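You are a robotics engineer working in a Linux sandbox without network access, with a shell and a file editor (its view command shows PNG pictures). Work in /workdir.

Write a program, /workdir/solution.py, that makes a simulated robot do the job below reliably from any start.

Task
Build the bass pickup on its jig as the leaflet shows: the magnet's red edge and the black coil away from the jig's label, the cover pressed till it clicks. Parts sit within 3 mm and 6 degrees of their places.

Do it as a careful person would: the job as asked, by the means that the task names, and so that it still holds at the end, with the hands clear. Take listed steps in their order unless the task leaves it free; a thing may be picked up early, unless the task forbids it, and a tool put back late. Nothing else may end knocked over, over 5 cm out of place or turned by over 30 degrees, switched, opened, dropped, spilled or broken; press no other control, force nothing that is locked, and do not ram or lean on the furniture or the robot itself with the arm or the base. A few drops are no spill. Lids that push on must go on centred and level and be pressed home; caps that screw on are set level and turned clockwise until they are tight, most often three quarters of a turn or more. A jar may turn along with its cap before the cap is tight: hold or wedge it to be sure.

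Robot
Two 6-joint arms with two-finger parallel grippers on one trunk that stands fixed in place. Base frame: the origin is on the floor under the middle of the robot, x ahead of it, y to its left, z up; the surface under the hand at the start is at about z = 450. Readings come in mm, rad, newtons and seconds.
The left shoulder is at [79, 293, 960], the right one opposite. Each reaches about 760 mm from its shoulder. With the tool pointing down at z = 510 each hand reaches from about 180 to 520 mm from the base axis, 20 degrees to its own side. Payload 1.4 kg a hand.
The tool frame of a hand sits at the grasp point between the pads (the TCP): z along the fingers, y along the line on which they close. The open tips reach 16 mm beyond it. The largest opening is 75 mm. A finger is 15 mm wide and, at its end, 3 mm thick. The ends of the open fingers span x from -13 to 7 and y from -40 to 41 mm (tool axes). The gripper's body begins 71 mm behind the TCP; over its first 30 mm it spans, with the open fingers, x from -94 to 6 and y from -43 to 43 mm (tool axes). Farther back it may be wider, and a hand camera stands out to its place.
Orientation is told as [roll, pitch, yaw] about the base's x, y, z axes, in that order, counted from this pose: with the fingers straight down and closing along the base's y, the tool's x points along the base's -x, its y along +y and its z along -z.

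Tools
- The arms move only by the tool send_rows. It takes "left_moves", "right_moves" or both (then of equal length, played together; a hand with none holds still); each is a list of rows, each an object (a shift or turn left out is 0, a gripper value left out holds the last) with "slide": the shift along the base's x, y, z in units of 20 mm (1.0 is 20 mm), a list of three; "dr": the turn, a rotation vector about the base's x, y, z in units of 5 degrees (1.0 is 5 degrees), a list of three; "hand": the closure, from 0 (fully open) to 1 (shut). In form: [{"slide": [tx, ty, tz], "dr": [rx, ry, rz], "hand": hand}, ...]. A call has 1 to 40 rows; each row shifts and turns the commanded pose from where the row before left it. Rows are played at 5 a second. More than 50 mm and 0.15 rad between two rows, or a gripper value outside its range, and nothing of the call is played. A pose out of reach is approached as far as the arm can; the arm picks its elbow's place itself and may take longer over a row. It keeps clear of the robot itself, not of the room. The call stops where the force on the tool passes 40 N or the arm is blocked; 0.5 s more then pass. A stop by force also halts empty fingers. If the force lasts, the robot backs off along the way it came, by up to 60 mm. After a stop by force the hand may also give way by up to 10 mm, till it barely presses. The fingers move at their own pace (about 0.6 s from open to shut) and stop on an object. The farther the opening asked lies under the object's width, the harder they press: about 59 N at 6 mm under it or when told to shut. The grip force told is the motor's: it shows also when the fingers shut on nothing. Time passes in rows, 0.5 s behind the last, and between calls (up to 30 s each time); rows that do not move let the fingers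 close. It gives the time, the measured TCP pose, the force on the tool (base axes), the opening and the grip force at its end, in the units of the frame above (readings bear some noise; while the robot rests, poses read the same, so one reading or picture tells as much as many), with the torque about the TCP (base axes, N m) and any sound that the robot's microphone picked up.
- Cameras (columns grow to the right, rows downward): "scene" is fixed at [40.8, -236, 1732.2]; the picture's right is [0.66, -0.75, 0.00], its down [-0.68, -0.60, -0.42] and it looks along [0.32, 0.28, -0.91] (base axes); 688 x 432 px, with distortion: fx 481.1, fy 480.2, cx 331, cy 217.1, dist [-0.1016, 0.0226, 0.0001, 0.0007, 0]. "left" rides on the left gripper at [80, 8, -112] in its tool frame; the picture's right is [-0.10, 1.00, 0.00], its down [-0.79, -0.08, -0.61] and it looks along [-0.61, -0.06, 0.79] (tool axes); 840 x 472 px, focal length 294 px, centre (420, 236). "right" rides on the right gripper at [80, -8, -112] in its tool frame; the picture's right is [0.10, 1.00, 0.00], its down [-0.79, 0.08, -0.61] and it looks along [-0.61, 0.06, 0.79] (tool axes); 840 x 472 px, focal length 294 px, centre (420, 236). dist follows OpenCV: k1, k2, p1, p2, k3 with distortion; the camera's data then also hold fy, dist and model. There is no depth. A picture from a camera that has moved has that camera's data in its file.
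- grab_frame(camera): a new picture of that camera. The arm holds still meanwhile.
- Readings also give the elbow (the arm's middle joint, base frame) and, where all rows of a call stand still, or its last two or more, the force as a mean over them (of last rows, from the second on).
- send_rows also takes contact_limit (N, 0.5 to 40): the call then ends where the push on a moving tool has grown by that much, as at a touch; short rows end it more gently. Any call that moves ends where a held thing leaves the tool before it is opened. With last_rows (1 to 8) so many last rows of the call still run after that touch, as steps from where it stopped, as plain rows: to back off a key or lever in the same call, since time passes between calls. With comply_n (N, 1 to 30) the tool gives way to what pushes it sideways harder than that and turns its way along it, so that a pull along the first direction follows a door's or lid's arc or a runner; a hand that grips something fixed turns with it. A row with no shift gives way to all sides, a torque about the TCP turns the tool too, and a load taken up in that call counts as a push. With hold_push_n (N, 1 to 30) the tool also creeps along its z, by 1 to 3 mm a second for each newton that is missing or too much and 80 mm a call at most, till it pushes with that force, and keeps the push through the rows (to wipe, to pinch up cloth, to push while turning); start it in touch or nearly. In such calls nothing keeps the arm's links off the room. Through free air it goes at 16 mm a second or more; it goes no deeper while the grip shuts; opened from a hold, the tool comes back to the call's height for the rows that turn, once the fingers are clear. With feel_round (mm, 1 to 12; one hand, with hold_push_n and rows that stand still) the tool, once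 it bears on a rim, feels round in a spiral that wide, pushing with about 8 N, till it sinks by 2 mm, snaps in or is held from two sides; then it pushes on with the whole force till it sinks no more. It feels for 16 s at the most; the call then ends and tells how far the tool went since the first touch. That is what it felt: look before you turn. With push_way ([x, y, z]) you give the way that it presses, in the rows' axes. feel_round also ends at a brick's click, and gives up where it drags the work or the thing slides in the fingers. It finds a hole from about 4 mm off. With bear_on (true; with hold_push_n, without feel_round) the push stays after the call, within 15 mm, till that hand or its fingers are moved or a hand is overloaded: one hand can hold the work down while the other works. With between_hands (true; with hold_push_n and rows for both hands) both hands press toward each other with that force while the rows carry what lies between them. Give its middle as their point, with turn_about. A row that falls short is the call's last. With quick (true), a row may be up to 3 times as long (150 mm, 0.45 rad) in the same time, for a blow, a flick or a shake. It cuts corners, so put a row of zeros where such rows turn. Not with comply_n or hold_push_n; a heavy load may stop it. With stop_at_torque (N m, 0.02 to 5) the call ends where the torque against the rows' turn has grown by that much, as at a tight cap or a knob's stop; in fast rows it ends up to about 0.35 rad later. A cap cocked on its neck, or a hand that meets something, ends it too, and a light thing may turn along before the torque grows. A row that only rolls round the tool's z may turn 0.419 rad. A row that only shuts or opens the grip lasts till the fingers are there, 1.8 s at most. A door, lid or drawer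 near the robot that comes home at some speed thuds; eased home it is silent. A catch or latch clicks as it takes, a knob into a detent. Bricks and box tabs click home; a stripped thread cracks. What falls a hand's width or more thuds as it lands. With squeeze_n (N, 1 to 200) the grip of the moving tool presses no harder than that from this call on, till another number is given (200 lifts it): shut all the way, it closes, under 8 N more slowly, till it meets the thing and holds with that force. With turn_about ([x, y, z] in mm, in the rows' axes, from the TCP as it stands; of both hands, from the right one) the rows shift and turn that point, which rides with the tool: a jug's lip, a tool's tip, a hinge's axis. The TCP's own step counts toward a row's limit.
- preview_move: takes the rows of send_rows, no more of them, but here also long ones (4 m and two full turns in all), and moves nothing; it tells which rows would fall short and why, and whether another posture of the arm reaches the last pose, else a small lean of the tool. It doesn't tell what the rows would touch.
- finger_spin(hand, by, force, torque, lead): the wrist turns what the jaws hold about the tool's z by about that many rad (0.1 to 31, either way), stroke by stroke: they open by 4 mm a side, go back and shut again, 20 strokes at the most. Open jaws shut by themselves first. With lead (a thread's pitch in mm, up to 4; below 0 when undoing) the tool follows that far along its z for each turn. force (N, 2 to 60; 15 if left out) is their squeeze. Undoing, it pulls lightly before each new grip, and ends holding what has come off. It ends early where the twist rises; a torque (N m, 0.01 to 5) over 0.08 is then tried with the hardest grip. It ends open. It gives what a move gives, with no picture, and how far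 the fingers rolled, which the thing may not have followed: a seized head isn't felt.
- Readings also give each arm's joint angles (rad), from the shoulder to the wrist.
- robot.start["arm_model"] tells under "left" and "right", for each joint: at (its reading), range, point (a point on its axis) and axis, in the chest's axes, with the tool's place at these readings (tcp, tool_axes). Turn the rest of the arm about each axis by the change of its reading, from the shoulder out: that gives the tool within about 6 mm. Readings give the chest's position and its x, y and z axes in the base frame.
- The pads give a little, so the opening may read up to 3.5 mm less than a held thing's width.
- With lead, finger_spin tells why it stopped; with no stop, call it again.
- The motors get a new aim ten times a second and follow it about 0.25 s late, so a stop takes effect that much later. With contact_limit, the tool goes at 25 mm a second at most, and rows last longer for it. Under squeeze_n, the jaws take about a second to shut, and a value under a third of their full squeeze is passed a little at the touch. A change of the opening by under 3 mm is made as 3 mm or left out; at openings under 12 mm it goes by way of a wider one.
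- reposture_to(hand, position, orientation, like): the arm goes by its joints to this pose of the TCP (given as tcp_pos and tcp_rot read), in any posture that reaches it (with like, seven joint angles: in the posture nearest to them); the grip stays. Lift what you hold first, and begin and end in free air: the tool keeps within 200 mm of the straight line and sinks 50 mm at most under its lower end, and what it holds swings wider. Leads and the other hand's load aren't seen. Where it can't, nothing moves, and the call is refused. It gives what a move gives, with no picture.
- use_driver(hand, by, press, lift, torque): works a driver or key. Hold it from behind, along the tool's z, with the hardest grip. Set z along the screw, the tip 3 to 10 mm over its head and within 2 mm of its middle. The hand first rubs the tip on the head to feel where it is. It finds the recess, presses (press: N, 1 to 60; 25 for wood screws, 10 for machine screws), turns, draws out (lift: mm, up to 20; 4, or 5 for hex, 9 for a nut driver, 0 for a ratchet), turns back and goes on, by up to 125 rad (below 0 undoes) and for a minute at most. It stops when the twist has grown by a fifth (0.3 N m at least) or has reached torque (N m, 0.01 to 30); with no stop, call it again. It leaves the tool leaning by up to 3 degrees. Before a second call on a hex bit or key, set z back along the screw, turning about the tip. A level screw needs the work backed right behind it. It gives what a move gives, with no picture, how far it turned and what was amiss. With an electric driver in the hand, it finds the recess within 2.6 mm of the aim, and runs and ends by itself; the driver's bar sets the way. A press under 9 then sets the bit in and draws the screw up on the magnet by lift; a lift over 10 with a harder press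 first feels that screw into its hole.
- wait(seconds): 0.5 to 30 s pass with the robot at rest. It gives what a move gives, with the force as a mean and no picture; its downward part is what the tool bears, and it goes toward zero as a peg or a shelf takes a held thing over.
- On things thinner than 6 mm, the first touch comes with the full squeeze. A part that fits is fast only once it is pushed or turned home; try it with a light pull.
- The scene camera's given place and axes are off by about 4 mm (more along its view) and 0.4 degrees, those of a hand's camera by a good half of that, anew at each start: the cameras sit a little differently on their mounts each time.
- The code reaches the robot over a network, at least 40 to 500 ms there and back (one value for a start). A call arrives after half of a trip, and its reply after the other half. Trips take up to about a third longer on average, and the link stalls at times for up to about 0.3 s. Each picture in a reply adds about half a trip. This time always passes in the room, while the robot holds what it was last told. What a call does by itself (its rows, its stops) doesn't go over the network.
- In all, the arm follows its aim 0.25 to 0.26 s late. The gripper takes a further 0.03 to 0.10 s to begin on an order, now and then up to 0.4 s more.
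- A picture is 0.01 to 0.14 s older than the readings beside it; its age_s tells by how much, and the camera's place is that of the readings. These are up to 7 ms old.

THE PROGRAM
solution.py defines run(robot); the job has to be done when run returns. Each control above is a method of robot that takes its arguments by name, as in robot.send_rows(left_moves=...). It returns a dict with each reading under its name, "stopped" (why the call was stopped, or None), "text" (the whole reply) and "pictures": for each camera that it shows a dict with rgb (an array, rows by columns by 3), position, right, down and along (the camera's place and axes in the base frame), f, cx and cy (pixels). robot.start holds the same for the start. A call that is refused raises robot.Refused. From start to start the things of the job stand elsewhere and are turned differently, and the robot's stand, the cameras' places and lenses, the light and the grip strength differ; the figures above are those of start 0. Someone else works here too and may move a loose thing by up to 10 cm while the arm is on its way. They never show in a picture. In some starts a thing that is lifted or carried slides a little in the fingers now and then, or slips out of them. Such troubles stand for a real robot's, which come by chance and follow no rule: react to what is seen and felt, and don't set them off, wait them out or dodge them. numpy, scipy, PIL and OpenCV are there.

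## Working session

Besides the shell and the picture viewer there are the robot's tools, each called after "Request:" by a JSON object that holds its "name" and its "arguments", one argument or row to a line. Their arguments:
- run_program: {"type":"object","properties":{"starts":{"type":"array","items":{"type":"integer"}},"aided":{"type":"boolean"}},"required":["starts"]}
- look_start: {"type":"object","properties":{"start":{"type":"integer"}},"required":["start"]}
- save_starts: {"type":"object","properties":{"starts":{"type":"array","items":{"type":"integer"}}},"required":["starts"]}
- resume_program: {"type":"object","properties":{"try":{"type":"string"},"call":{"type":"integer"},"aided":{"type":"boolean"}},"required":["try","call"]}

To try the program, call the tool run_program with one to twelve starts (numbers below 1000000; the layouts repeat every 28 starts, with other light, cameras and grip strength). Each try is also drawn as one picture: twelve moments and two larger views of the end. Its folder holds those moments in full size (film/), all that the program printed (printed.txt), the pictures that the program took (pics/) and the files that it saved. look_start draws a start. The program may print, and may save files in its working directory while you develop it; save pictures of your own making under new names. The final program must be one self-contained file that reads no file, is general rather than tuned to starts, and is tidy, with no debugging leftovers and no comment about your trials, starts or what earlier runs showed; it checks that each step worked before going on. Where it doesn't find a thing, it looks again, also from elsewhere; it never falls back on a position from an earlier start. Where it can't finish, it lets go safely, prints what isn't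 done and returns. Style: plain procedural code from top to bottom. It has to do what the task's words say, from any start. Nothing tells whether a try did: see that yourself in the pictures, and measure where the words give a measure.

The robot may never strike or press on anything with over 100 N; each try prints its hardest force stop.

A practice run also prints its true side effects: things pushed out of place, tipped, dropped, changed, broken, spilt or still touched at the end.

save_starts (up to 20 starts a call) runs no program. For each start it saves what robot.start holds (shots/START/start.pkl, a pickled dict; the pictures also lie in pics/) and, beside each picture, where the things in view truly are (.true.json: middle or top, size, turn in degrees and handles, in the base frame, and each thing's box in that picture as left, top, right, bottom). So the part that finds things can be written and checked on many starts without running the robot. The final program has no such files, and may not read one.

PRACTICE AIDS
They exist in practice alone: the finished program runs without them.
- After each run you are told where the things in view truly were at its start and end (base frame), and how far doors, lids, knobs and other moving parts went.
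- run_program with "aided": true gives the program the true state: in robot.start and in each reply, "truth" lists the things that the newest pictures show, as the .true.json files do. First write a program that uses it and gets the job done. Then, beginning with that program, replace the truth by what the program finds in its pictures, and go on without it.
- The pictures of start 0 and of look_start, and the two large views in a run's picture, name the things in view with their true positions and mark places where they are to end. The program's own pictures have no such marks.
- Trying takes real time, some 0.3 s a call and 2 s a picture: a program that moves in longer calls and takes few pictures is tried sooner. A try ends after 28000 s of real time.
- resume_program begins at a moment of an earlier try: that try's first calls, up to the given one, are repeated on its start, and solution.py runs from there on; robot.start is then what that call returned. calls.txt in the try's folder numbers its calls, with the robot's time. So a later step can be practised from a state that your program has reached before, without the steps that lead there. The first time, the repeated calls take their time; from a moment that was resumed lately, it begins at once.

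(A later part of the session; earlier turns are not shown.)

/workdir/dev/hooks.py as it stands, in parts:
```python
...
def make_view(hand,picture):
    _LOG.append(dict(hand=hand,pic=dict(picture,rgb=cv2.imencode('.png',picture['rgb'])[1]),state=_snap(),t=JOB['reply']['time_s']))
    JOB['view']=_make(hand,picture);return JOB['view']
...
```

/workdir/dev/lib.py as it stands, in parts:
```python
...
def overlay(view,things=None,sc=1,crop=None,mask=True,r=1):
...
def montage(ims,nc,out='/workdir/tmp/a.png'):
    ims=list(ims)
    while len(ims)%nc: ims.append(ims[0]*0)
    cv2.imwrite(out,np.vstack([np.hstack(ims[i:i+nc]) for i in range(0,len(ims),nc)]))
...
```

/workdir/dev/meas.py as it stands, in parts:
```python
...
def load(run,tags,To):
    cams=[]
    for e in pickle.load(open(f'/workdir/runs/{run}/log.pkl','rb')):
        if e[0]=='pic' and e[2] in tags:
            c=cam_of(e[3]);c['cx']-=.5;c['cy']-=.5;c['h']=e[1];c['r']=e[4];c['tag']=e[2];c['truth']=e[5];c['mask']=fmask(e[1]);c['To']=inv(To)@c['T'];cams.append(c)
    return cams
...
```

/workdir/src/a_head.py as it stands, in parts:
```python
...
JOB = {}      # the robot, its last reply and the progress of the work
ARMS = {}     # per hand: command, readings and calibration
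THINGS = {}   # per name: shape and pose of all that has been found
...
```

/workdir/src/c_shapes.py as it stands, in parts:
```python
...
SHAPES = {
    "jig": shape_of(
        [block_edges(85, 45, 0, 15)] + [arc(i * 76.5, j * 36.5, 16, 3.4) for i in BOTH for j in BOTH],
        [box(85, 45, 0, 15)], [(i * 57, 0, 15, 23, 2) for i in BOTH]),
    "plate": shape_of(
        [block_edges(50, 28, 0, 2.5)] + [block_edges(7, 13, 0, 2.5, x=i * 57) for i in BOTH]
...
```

```bash
cd /workdir && cat >> dev/lib.py <<'EOF'
def load_log(run):
    global LOG,NUD
    LOG,NUD=pickle.load(open(f'/workdir/runs/{run}/log.pkl','rb'));JOB.update(held=None,misses=[],clicked=False,robot=None);return LOG,NUD
def restore(st):
    import copy
    T,A,h=copy.deepcopy(st);THINGS.clear();ARMS.update(A)
    for n,t in T.items(): t['shape']=SHAPES[t['kind']];THINGS[n]=t
    JOB['held']=THINGS[h] if h else None
def log_view(k,after=True):
    e=LOG[k];restore(e['after'] if after and 'after' in e and 'survey' not in e else e['state'])
    v=make_view(e['hand'],dict(e['pic'],rgb=cv2.imdecode(e['pic']['rgb'],1)))
    if JOB['held']: JOB['held']['pose']=v['tool']@JOB['held']['grip']
    return v
def show(run,ks,nc=2,sc=2,size=(420,280),c=(420,170),**kw):
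    load_log(run);ims=[]
    for k in ks:
        im=overlay(log_view(k),sc=sc,crop=c+size,**kw);cv2.putText(im,str(k),(5,25),0,.8,(0,255,255),2);ims.append(im)
    montage(ims,nc)
EOF
cat > tmp/t.py <<'EOF'
import sys;sys.path.insert(0,'dev')
from lib import *
L,N=load_log('014_start0')
for k in list(range(32,37))+list(range(74,78))+list(range(84,88))+list(range(140,144)):
    e=L[k];a=e['after'][1][e['hand']];b=e['state'][1][e['hand']]
    print(k,'dq',np.degrees(b['q']-L[k-1]['state'][1][e['hand']]['q']).round(2),'bias',np.degrees(a['bias']).round(2),'lead',np.degrees(a['command']-a['q']).round(2))
for h,c,p,d in N[5:45]: print(h[0],np.degrees(c).round(2)[[1,3,4,5]],(p[(c>0).astype(int),np.arange(6)]*(c!=0)).round(2)[[1,3,4,5]],np.degrees(d).round(2))
EOF
python tmp/t.py
```

```text
32 dq [ -2.3   48.22 -72.85  25.38   4.19 -22.2 ] bias [ 0.02 -0.02 -0.05  0.01 -0.05  0.12] lead [-0.34  0.39 -1.33  0.43  0.81  0.08]
33 dq [-0.18  1.42  2.76 -5.17  0.05 -0.5 ] bias [ 0.12  0.03 -0.02  0.09 -0.02  0.14] lead [-0.1  -0.04 -0.04 -0.37  0.52  0.38]
34 dq [ 0.19  0.09 -0.15 -0.37 -1.32  0.47] bias [-0.03 -0.05  0.02  0.08  0.06  0.1 ] lead [ 0.11 -0.24 -0.11 -0.1   0.45  0.26]
35 dq [-0.14  0.04 -0.16  0.1   0.79 -0.15] bias [ 0.11 -0.03  0.02  0.07  0.01  0.14] lead [ 0.05 -0.35  0.1  -0.1   0.18  0.38]
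36 dq [-0.05 -0.08  0.11 -0.11 -0.3  -0.03] bias [ 0.16 -0.01  0.    0.11  0.05  0.15] lead [ 0.18 -0.25 -0.04 -0.02  0.11  0.35]
74 dq [ 0.29  1.04  4.35 -6.87  0.05  0.08] bias [-0.11 -0.01  0.   -0.03 -0.09  0.01] lead [-0.27 -0.69  0.09  0.19  0.36  0.4 ]
75 dq [-0.13  0.07 -0.27  0.49  0.1   0.18] bias [ 0.04 -0.01  0.02 -0.13  0.01  0.02] lead [ 0.21 -0.3   0.02 -0.16  0.61  0.3 ]
76 dq [ 0.03 -0.06 -0.09  0.14  0.34 -0.  ] bias [ 0.01 -0.02 -0.01 -0.01 -0.13  0.01] lead [ 0.07 -0.27  0.11 -0.28  0.35  0.25]
77 dq [ 0.04  0.07 -0.71  0.56  0.16 -0.01] bias [-0.02 -0.02  0.03 -0.07 -0.08  0.03] lead [ 0.1  -0.34  0.39 -0.52  0.35  0.21]
84 dq [ 0.02  1.42  1.46 -3.79  0.04 -0.17] bias [ 0.02 -0.03 -0.01  0.02 -0.04  0.  ] lead [ 0.14 -0.8   0.87 -0.03  0.29 -0.04]
85 dq [ 0.05  0.09 -4.12  4.36  0.17 -0.24] bias [ 0.01  0.02 -0.02  0.03 -0.03  0.08] lead [ 0.1  -0.19 -0.18  0.11  0.46  0.28]
86 dq [ 0.07  0.14 -0.65  0.59  0.09 -0.03] bias [-0.04  0.    0.01 -0.02  0.02  0.11] lead [ 0.13 -0.4   0.16 -0.11  0.37  0.29]
87 dq [-0.07  0.09 -1.88  1.65 -0.31 -0.13] bias [ 0.03  0.01 -0.   -0.06 -0.09  0.02] lead [ 0.12 -0.37  0.18 -0.28  0.15  0.3 ]
140 dq [-0.    0.9   1.18 -3.2  -0.01  0.19] bias [ 0.14  0.04 -0.13  0.14 -0.   -0.01] lead [ 0.17 -0.68  0.87 -0.28 -0.05  0.28]
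141 dq [ 0.02  0.09 -0.31  1.04 -0.23 -0.07] bias [ 0.11 -0.01 -0.06  0.01  0.08  0.05] lead [ 0.08 -0.3   0.06 -0.11  0.49  0.34]
142 dq [ 0.04 -0.01 -1.92  1.98  0.11  0.13] bias [ 0.05  0.08 -0.17  0.09  0.08  0.05] lead [ 0.18 -0.23 -0.11 -0.01  0.51  0.27]
143 dq [-0.21  0.21 -2.41  2.31 -0.74 -0.19] bias [ 0.22  0.03 -0.16  0.11  0.08  0.02] lead [ 0.15 -0.28 -0.1   0.03  0.48  0.25]
l [ 0.   -0.47 -0.69  0.4 ] [0.   1.88 1.4  1.25] [ 0.09  0.13 -0.18 -0.11 -0.3   0.5 ]
l [ 0.   -0.19 -0.69 -0.  ] [0.   2.03 1.55 0.  ] [-0.09  0.01 -0.04  0.04 -0.43 -0.02]
l [ 0.   -0.2  -0.07 -0.  ] [0.   2.15 1.7  0.  ] [ 0.1   0.04 -0.12 -0.26 -0.07 -0.02]
l [ 0.    0.16 -0.27  0.  ] [0.   1.25 1.71 0.  ] [ 0.06 -0.15  0.35  0.15 -0.25  0.03]
l [ 0.   -0.29 -0.19  0.  ] [0.   2.11 1.73 0.  ] [-0.01  0.07 -0.17 -0.29 -0.2  -0.06]
l [0.   0.15 0.   0.  ] [0.   1.26 0.   0.  ] [ 0.03 -0.01  0.01  0.1  -0.08  0.04]
l [ 0.    0.    0.37 -0.  ] [0.   0.   1.55 0.  ] [ 0.01  0.03 -0.16  0.13  0.18  0.02]
l [ 0.    0.    0.16 -0.  ] [0.  0.  1.7 0. ] [-0.11 -0.05  0.13 -0.09  0.29 -0.09]
l [ 0.   -0.    0.15 -0.  ] [0.   0.   1.57 0.  ] [-0.12 -0.04  0.07 -0.03  0.12  0.  ]
l [ 0.   -0.06  0.35 -0.17] [0.   2.11 1.6  1.25] [ 0.09  0.1  -0.2   0.1   0.19 -0.08]
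l [ 0.   0.  -0.4  0. ] [0.   0.   1.72 0.  ] [ 0.12  0.01  0.01  0.02 -0.32 -0.02]
l [ 0.    0.   -0.38  0.  ] [0.  0.  1.8 0. ] [-0.13 -0.08  0.16 -0.16 -0.25  0.04]
l [0.   0.   0.19 0.  ] [0.   0.   1.75 0.  ] [-0.04 -0.   -0.06  0.02  0.26 -0.05]
l [ 0.    0.04 -0.13  0.  ] [0.   1.3  1.92 0.  ] [ 0.11 -0.02  0.06  0.26 -0.26  0.05]
l [ 0.   -0.25 -0.17  0.  ] [0.   2.15 1.8  0.  ] [-0.05  0.06 -0.08 -0.41 -0.25 -0.02]
l [0.   0.22 0.22 0.  ] [0.   1.15 1.68 0.  ] [ 0.05 -0.   -0.02  0.33  0.4  -0.03]
l [ 0.   -0.08 -0.32  0.  ] [0.   2.02 1.73 0.  ] [ 0.1   0.03 -0.08 -0.04 -0.37  0.06]
l [ 0.    0.04 -0.22  0.  ] [0.   1.07 1.68 0.  ] [-0.04 -0.08  0.15  0.12 -0.01 -0.07]
l [ 0.   -0.22 -0.12  0.18] [0.   2.06 1.83 1.13] [-0.04  0.    0.05 -0.11 -0.21  0.19]
l [ 0.   -0.15  0.2  -0.  ] [0.   2.14 1.53 0.  ] [-0.07  0.07 -0.17 -0.06  0.    0.  ]
l [ 0.    0.05  0.38 -0.  ] [0.   1.   1.68 0.  ] [ 0.18 -0.01 -0.04  0.36  0.36  0.02]
l [ 0.   -0.25 -0.46  0.  ] [0.   2.15 1.74 0.  ] [-0.01 -0.   -0.01 -0.16 -0.52  0.05]
l [ 0.   -0.08  0.08 -0.  ] [0.   2.15 1.7  0.  ] [-0.05 -0.02  0.05 -0.25  0.08 -0.08]
l [0.   0.11 0.12 0.  ] [0.   0.85 1.7  0.  ] [ 0.01  0.02 -0.05  0.45  0.19 -0.03]
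l [ 0.   -0.28 -0.11  0.  ] [0.   2.02 1.68 0.  ] [ 0.   -0.02 -0.01 -0.19 -0.26  0.08]
r [ 0.69 -0.    0.   -0.  ] [1.5 0.  0.  0. ] [ 0.05  0.54 -0.87  0.59  0.03  0.08]
r [ 0.69 -0.    0.   -0.  ] [1.59 0.   0.   0.  ] [ 0.14 -0.06  0.18 -0.15  0.06 -0.03]
r [ 0.69 -0.    0.   -0.  ] [1.74 0.   0.   0.  ] [-0.01  0.21  0.19 -0.21 -0.01  0.02]
r [ 0.63  0.43  0.69 -0.  ] [1.89 1.25 1.4  0.  ] [ 0.17  1.12 -2.31  1.5   0.35  0.02]
r [0.67 0.69 0.69 0.  ] [1.74 1.1  1.55 0.  ] [ 0.22  1.38 -1.43  1.42  0.38  0.02]
r [0.07 0.69 0.69 0.  ] [1.59 0.95 1.7  0.  ] [ 0.3   0.87 -2.22  1.67  0.6  -0.02]
r [0.39 0.69 0.69 0.  ] [1.44 0.8  1.78 0.  ] [-0.19  0.94 -1.73  1.4   0.27 -0.  ]
r [0.24 0.69 0.69 0.  ] [1.29 0.75 1.93 0.  ] [ 0.12  0.41 -1.56  1.25  0.69  0.09]
r [0.63 0.69 0.59 0.  ] [1.18 0.75 1.93 0.  ] [ 0.02  1.28 -3.89  1.86  0.25 -0.04]
r [0.69 0.69 0.41 0.  ] [1.03 0.75 2.08 0.  ] [ 0.04  0.89 -1.08  0.98  0.42  0.09]
r [0.69 0.69 0.   0.  ] [1.   0.75 0.   0.  ] [ 0.04  2.01 -4.07  2.34 -0.07  0.07]
r [0.69 0.69 0.29 0.  ] [1.   0.75 2.07 0.  ] [-0.01  0.56 -0.8   0.62  0.4  -0.06]
r [ 0.69  0.69 -0.    0.  ] [1.08 0.8  0.   0.  ] [-0.03  0.62 -1.09  0.93 -0.06 -0.09]
r [ 0.66  0.69 -0.    0.  ] [1.12 0.75 0.   0.  ] [ 0.02  0.54 -2.53  0.99 -0.01  0.02]
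r [ 0.69  0.69 -0.    0.  ] [1.2  0.75 0.   0.  ] [-0.06  2.07 -5.08  1.72  0.07  0.04]
```

```bash
cd /workdir && cat build.sh && wc -l src/*.py dev/*.py && cat src/a_head.py src/b_arm.py
```

```text
cd /workdir; cat src/*.py > solution.py; [ "$1" = final ] || cat dev/hooks.py >> solution.py; python -m py_compile solution.py && wc -l solution.py
   80 src/a_head.py
  256 src/b_arm.py
  100 src/c_shapes.py
  265 src/d_vision.py
  340 src/e_find.py
  206 src/f_plan.py
  225 src/g_act.py
   63 src/h_job.py
   14 dev/cam.py
   43 dev/ex.py
   53 dev/hooks.py
   40 dev/kin.py
   86 dev/lib.py
   94 dev/meas.py
   23 dev/plan.py
   34 dev/vis0.py
 1922 total
"""Builds the bass pickup on its jig, guided by the two hand cameras.

Lengths are in mm, angles in rad, poses are 4x4 matrices in the base frame.
A part's own frame lies in the middle of its underside, x along its length.
"""
import cv2
import numpy as np
from scipy import fft
from scipy.linalg import block_diag
from scipy.spatial.transform import Rotation

inv = np.linalg.inv
norm = np.linalg.norm
rad = np.radians
RNG = np.random.default_rng(0)
UP = np.array([0.0, 0.0, 1.0])
BENCH_Z = 740.0
SIDE = {"left": 1, "right": -1}

JOB = {}      # the robot, its last reply and the progress of the work
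ARMS = {}     # per hand: command, readings and calibration
THINGS = {}   # per name: shape and pose of all that has been found


# ---------------------------------------------------------------- geometry

def shift(x=0.0, y=0.0, z=0.0):
    pose = np.eye(4)
    pose[:3, 3] = x, y, z
    return pose


def spin(axis, angle):
    """Rotation about the x (0), y (1) or z (2) axis; angle may be an array."""
    pose = np.tile(np.eye(4), np.shape(angle) + (1, 1))
    i, j = (axis + 1) % 3, (axis + 2) % 3
    pose[..., i, i] = pose[..., j, j] = np.cos(angle)
    pose[..., j, i] = np.sin(angle)
    pose[..., i, j] = -np.sin(angle)
    return pose


def twist_pose(twist):
    """Pose (or poses) from a shift and a rotation vector."""
    twist = np.asarray(twist, float)
    pose = np.tile(np.eye(4), twist.shape[:-1] + (1, 1))
    pose[..., :3, :3] = Rotation.from_rotvec(twist[..., 3:]).as_matrix()
    pose[..., :3, 3] = twist[..., :3]
    return pose


def pose_twist(pose):
    return np.r_[pose[:3, 3], Rotation.from_matrix(pose[:3, :3]).as_rotvec()]


def twist_map(pose):
    """The matrix that turns twists in the pose's own frame into twists in the frame that it is given in."""
    turn = pose[:3, :3]
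    return np.block([[turn, np.cross(pose[:3, 3], turn.T).T], [0 * turn, turn]])


def carry(pose, points):
    """Points of a pose's frame in the frame that it is given in; a stack of poses gives a stack of them."""
    points = np.asarray(points, float) @ np.swapaxes(pose[..., :3, :3], -1, -2)
    return points + (pose[:3, 3] if pose.ndim == 2 else pose[..., None, :3, 3])


def heading(pose):
    return np.arctan2(pose[1, 0], pose[0, 0])


def on_bench(x, y, yaw=0.0, height=0.0):
    return shift(x, y, BENCH_Z + height) @ spin(2, yaw)


def spread(mm, degrees):
    """Covariance of a pose from its standard deviations (one or three each)."""
    return np.diag(np.r_[np.ones(3) * mm, rad(np.ones(3) * degrees)] ** 2)


# ---------------------------------------------------------------- the arms

SHOULDER_OUT, UPPER_ARM, FOREARM, WRIST_LINK = 20.0, 264.0, (245.0, 60.0), 74.0
WRIST_TO_TCP = np.array([44.0, 0.0, 166.3])
JOINT_LOW = np.array([-2.58, -1.535, 0.035, -1.535, 0.035, -2.059])
JOINT_HIGH = np.array([2.58, 2.059, 3.054, 1.535, 3.106, 2.059])
POINTING_DOWN = np.diag([-1.0, 1.0, -1.0, 1.0])
FULL_OPENING = 75.0

FRICTION = rad([0.4, 1.6, 0.9, 1.25, 1.05, 0.85])    # how far a moving joint trails its command
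DROOP = rad([0.0, 0.25, 0.1, 0.0, 0.0, 0.0])         # middle of that band
BACKLASH = rad([0.065, 0.0, 0.0, 0.0, 0.065, 0.03])  # reading minus link, by the side that is driven
FLEX = np.array([0.12, 0.04, 0.04, 0.04, 0.05, 0.05])
RESTING = rad([0.14, -0.25, -0.1, 0.0, 0.37, 0.3])   # command less reading at which a joint does not creep
PULSE = np.array([1.8, 1.5, 1.5, 1.25, 1.4, 1.25])   # the shortest pulse that moves a joint, in units of its friction

# An arm's errors: six each of joint offsets, sag under load, camera mount and root.
USUAL_ERRORS = np.r_[np.zeros(6), rad([0, 0.06, 0.03, 0.45, 0.75, 0]), np.zeros(6), 0, 0, -1.5, 0, rad(-0.7), 0]
ERROR_SPREAD = np.r_[rad([2, 1, 1, 2.5, 2, 2]), rad([0.001, 0.06, 0.12, 0.3, 0.4, 0.001]),
                     2.2, 2.2, 2.8, rad([0.3, 0.3, 0.3]), 3, 2, 3, rad([0.25, 0.5, 0.001])]


def arm_root(hand, as_read=False):
    return ARMS[hand]["root"] @ twist_pose(ARMS[hand]["errors"][18:] * (not as_read))


def arm_chain(hand, q, as_read=False):
    """Tool pose at joint angles q, with a point on each joint's axis and the axis."""
    side = SIDE[hand]
    links = ((arm_root(hand, as_read), 2, q[0]),
             (shift(SHOULDER_OUT), 1, q[1]),
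             (shift(z=UPPER_ARM), 1, q[2] - np.pi / 2),
             (shift(FOREARM[0], 0, FOREARM[1]), 1, q[3]),
             (shift(WRIST_LINK), 2, side * (q[4] - np.pi / 2)),
             (np.eye(4), 0, q[5]))
    pose, points, axes = np.eye(4), [], []
    for link, axis, angle in links:
        pose = pose @ link @ spin(axis, angle)
        points.append(pose[:3, 3])
        axes.append(pose[:3, axis])
    axes[4] = axes[4] * side
    return pose @ spin(1, np.pi / 2) @ shift(*WRIST_TO_TCP), np.array(points), np.array(axes)


def tool_at(hand, q, as_read=False):
    return arm_chain(hand, q, as_read)[0]


def joints_for(hand, pose, as_read=False):
    """Joint angles for one tool pose or a stack of them; NaN where out of reach."""
    pose = inv(arm_root(hand, as_read)) @ pose
    turn = pose[..., :3, :3]
    wrist = pose[..., :3, 3] - turn @ WRIST_TO_TCP
    swing = np.arctan2(wrist[..., 1], wrist[..., 0])
    local = spin(2, -swing)[..., :3, :3] @ turn
    sideways = np.arcsin(np.clip(local[..., 1, 2], -1, 1))
    pitch = np.arctan2(-local[..., 2, 2], local[..., 0, 2])
    rest = (spin(2, -sideways) @ spin(1, -pitch))[..., :3, :3] @ local
    roll = np.arctan2(rest[..., 2, 1], rest[..., 1, 1])
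    out = np.hypot(wrist[..., 0], wrist[..., 1]) - SHOULDER_OUT - WRIST_LINK * np.cos(pitch)
    up = wrist[..., 2] + WRIST_LINK * np.sin(pitch)
    span = np.hypot(out, up)
    cosine = (UPPER_ARM ** 2 + span ** 2 - norm(FOREARM) ** 2) / (2 * UPPER_ARM * span)
    shoulder = np.arctan2(out, up) - np.arccos(np.where(abs(cosine) <= 1, cosine, np.nan))
    forearm = np.arctan2(FOREARM[1], FOREARM[0]) - np.arctan2(
        up - UPPER_ARM * np.cos(shoulder), out - UPPER_ARM * np.sin(shoulder))
    return np.stack([swing, shoulder, forearm - shoulder + np.pi / 2, pitch - forearm,
                     np.pi / 2 + SIDE[hand] * sideways, roll], -1)


def joint_room(q):
    """Angle left to the nearest joint limit or to the stretched elbow; -1 out of reach."""
    room = np.minimum(q - JOINT_LOW, JOINT_HIGH - q).min(-1)
    return np.nan_to_num(np.minimum(room, (q[..., 2] - 0.45) / 2), nan=-1.0)


def gravity_load(hand, q):
    """Weight moment on each joint, in N m."""
    pose, points, axes = arm_chain(hand, q)
    masses = ((1, 1.4, (points[1] + points[2]) / 2), (2, 1.0, (points[2] + points[3]) / 2),
              (3, 0.45, points[4]), (5, 0.8, carry(pose, [-35, 0, -100])))
    load = np.zeros(6)
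    for joint, mass, centre in masses:
        moment = np.cross(centre - points[:joint + 1], -0.00981 * mass * UP)
        load[:joint + 1] += (moment * axes[:joint + 1]).sum(1)
    return load


def joint_error(hand, q):
    """True joint angles less those that are read, as far as calibrated."""
    errors = ARMS[hand]["errors"]
    return errors[:6] + errors[6:12] * gravity_load(hand, q)


def read_pose(reply, hand):
    pose = shift(*reply[hand + "_tcp_pos"])
    pose[:3, :3] = Rotation.from_euler("xyz", reply[hand + "_tcp_rot"]).as_matrix()
    return pose @ POINTING_DOWN


def take_readings(reply):
    """Stores each arm's joint angles, freed of the give between motor and link."""
    JOB["reply"] = reply
    for hand, arm in ARMS.items():
        q = joints_for(hand, read_pose(reply, hand), True)
        lead = arm["command"] - q
        arm["q"] = q - BACKLASH * np.tanh(lead / (0.1 * FRICTION)) - FLEX * lead
        arm["opening"] = reply[hand + "_opening"]


def true_joints(hand):
    arm = ARMS[hand]
    return arm["q"] + joint_error(hand, arm["q"]) + arm["bias"]


def tool_pose(hand):
    return tool_at(hand, true_joints(hand))


def set_up(robot):
    JOB.clear()
    THINGS.clear()
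    JOB.update(robot=robot, held=None, clicked=False, misses=[])
    start = robot.start
    for hand in SIDE:
        points = np.array(start["arm_model"][hand]["point"]) + start["chest position"]
        ARMS[hand] = {"root": shift(points[0, 0], points[0, 1], points[1, 2]), "errors": USUAL_ERRORS,
                      "bias": np.zeros(6), "pulse": np.tile(PULSE, (2, 1))}
        ARMS[hand]["command"] = joints_for(hand, read_pose(start, hand), True)
        ARMS[hand]["mount"] = inv(read_pose(start, hand)) @ camera_pose(start["pictures"][hand])
    take_readings(start)


# ---------------------------------------------------------------- motion

def row_between(first, second):
    turn = Rotation.from_matrix(second[:3, :3] @ first[:3, :3].T).as_rotvec(degrees=True)
    return {"slide": ((second[:3, 3] - first[:3, 3]) / 20).tolist(), "dr": (turn / 5).tolist()}


def row_size(row):
    """A row's length as a share of the longest that is played."""
    return max(norm(row["slide"]) * 20 / 49, rad(norm(row["dr"]) * 5) / 0.147)


def reset_command(hand):
    """After a call was cut short, sets the arm's command to a known pose just above where it stands."""
    pose = shift(z=3) @ read_pose(JOB["reply"], hand)
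    angles = Rotation.from_matrix((pose @ POINTING_DOWN)[:3, :3]).as_euler("xyz")
    ARMS[hand]["command"] = joints_for(hand, read_pose(JOB["reply"], hand), True)
    try:
        reply = JOB["robot"].reposture_to(hand=hand, position=pose[:3, 3].tolist(), orientation=angles.tolist())
        ARMS[hand]["command"] = joints_for(hand, pose, True)
        take_readings(reply)
    except JOB["robot"].Refused:
        pass


def play(hand, commands, opening=None):
    """Sends joint commands, in one row each or as many as it takes. Tells whether all were played."""
    arm = ARMS[hand]
    steps, last = [], arm["command"]
    for command in commands:
        command = np.clip(command, JOINT_LOW + 0.01, JOINT_HIGH - 0.01)
        command[2] = max(command[2], 0.36)
        count = 1 + int(1.1 * row_size(row_between(tool_at(hand, last), tool_at(hand, command))))
        steps += list(np.linspace(last, command, count + 1)[1:])
        last = command
    for first in range(0, len(steps), 40):
        chunk = steps[first:first + 40]
        poses = [tool_at(hand, q, True) for q in [arm["command"]] + chunk]
        rows = [row_between(a, b) for a, b in zip(poses, poses[1:])]
        if opening is not None:
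            rows[0]["hand"] = float(np.clip(1 - opening / FULL_OPENING, 0, 1))
        reply = JOB["robot"].send_rows(**{hand + "_moves": rows})
        arm["command"] = chunk[-1]
        take_readings(reply)
        JOB["clicked"] |= "click" in reply["text"]
        if reply["stopped"] or "out of reach" in reply["text"]:
            reset_command(hand)
            return False
    return True


def set_fingers(hand, opening):
    play(hand, [ARMS[hand]["q"] + RESTING] * 6, opening)


def follow(hand, path, opening=None, relax=True):
    """Moves along true joint angles, leading each joint by its friction."""
    arm = ARMS[hand]
    if np.isnan(path).any():
        return False
    path = np.array([arm["q"]] + [q - joint_error(hand, q) - arm["bias"] for q in path])
    leads = np.clip(np.diff(path, axis=0) * len(path) / rad(0.3), -1, 1) * FRICTION
    commands = [path[0] - DROOP + 0.9 * leads[0]] + list(path[1:] - DROOP + leads)
    commands += [commands[-1]] * 2 + [path[-1] + RESTING] * relax
    return play(hand, commands, opening)


def slide_to(hand, pose, step=6.0, relax=True):
    """Moves the tool along a straight line, by about step mm a row."""
    here = tool_pose(hand)
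    way = pose_twist(inv(here) @ pose)
    count = 2 + int((norm(way[:3]) + 100 * norm(way[3:])) / step)
    return follow(hand, joints_for(hand, here @ twist_pose(np.linspace(0, 1, count + 1)[1:, None] * way)), relax=relax)


def nudge(hand, change):
    """Turns joints by fractions of a degree with one short pulse, and learns how strong a pulse they need."""
    arm = ARMS[hand]
    before, way = arm["q"], np.sign(change)
    index = (way > 0).astype(int), np.arange(6)
    pulse = way * (arm["pulse"][index] * FRICTION + 1.5 * abs(change)) - DROOP
    play(hand, [before + np.where(way, pulse, RESTING), before + RESTING, before + RESTING])
    missing = way * (change - (arm["q"] - before))
    arm["pulse"][index] += np.clip(missing / FRICTION, -0.15, 0.15)
    arm["pulse"] = np.clip(arm["pulse"], PULSE - 0.5, PULSE + 0.9)


def steering(hand, goal, point):
    """The turns of shoulder and wrist that give a point of the tool its place and heading in the goal pose.

    Also gives how far each of these turns moves what the tool holds.
    """
    tool, points, axes = arm_chain(hand, true_joints(hand))
    here = carry(tool, point)
    turn = Rotation.from_matrix(goal[:3, :3] @ tool[:3, :3].T).as_rotvec()[2]
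    effects = np.c_[np.cross(axes, here - points), 50 * axes[:, 2]]
    change = np.zeros(6)
    change[[1, 3, 4, 5]] = np.linalg.solve(effects[[1, 3, 4, 5]].T, np.r_[carry(goal, point) - here, 50 * turn])
    return change, abs(change) * norm(effects, axis=1)


def trim(hand, goal, point, tolerances):
    """Nudges each joint until what it leaves undone is under its tolerance. Tells whether nothing was to do."""
    for count in range(12):
        change, misses = steering(hand, goal, point)
        if (misses < tolerances).all():
            break
        nudge(hand, np.clip(change, -0.012, 0.012) * (misses > 0.7 * np.array(tolerances)))
    return count == 0


def hand_pose(x, y, z, yaw, lean):
    """Tool pose whose camera looks toward yaw, the hand leaning back by lean."""
    return shift(x, y, z) @ spin(2, yaw) @ spin(1, -lean) @ POINTING_DOWN


def camera_pose(picture):
    axes = np.array([picture["right"], picture["down"], picture["along"]]).T
    pose = shift(*picture["position"])
    pose[:3, :3] = Rotation.from_matrix(axes).as_matrix()
    return pose
```

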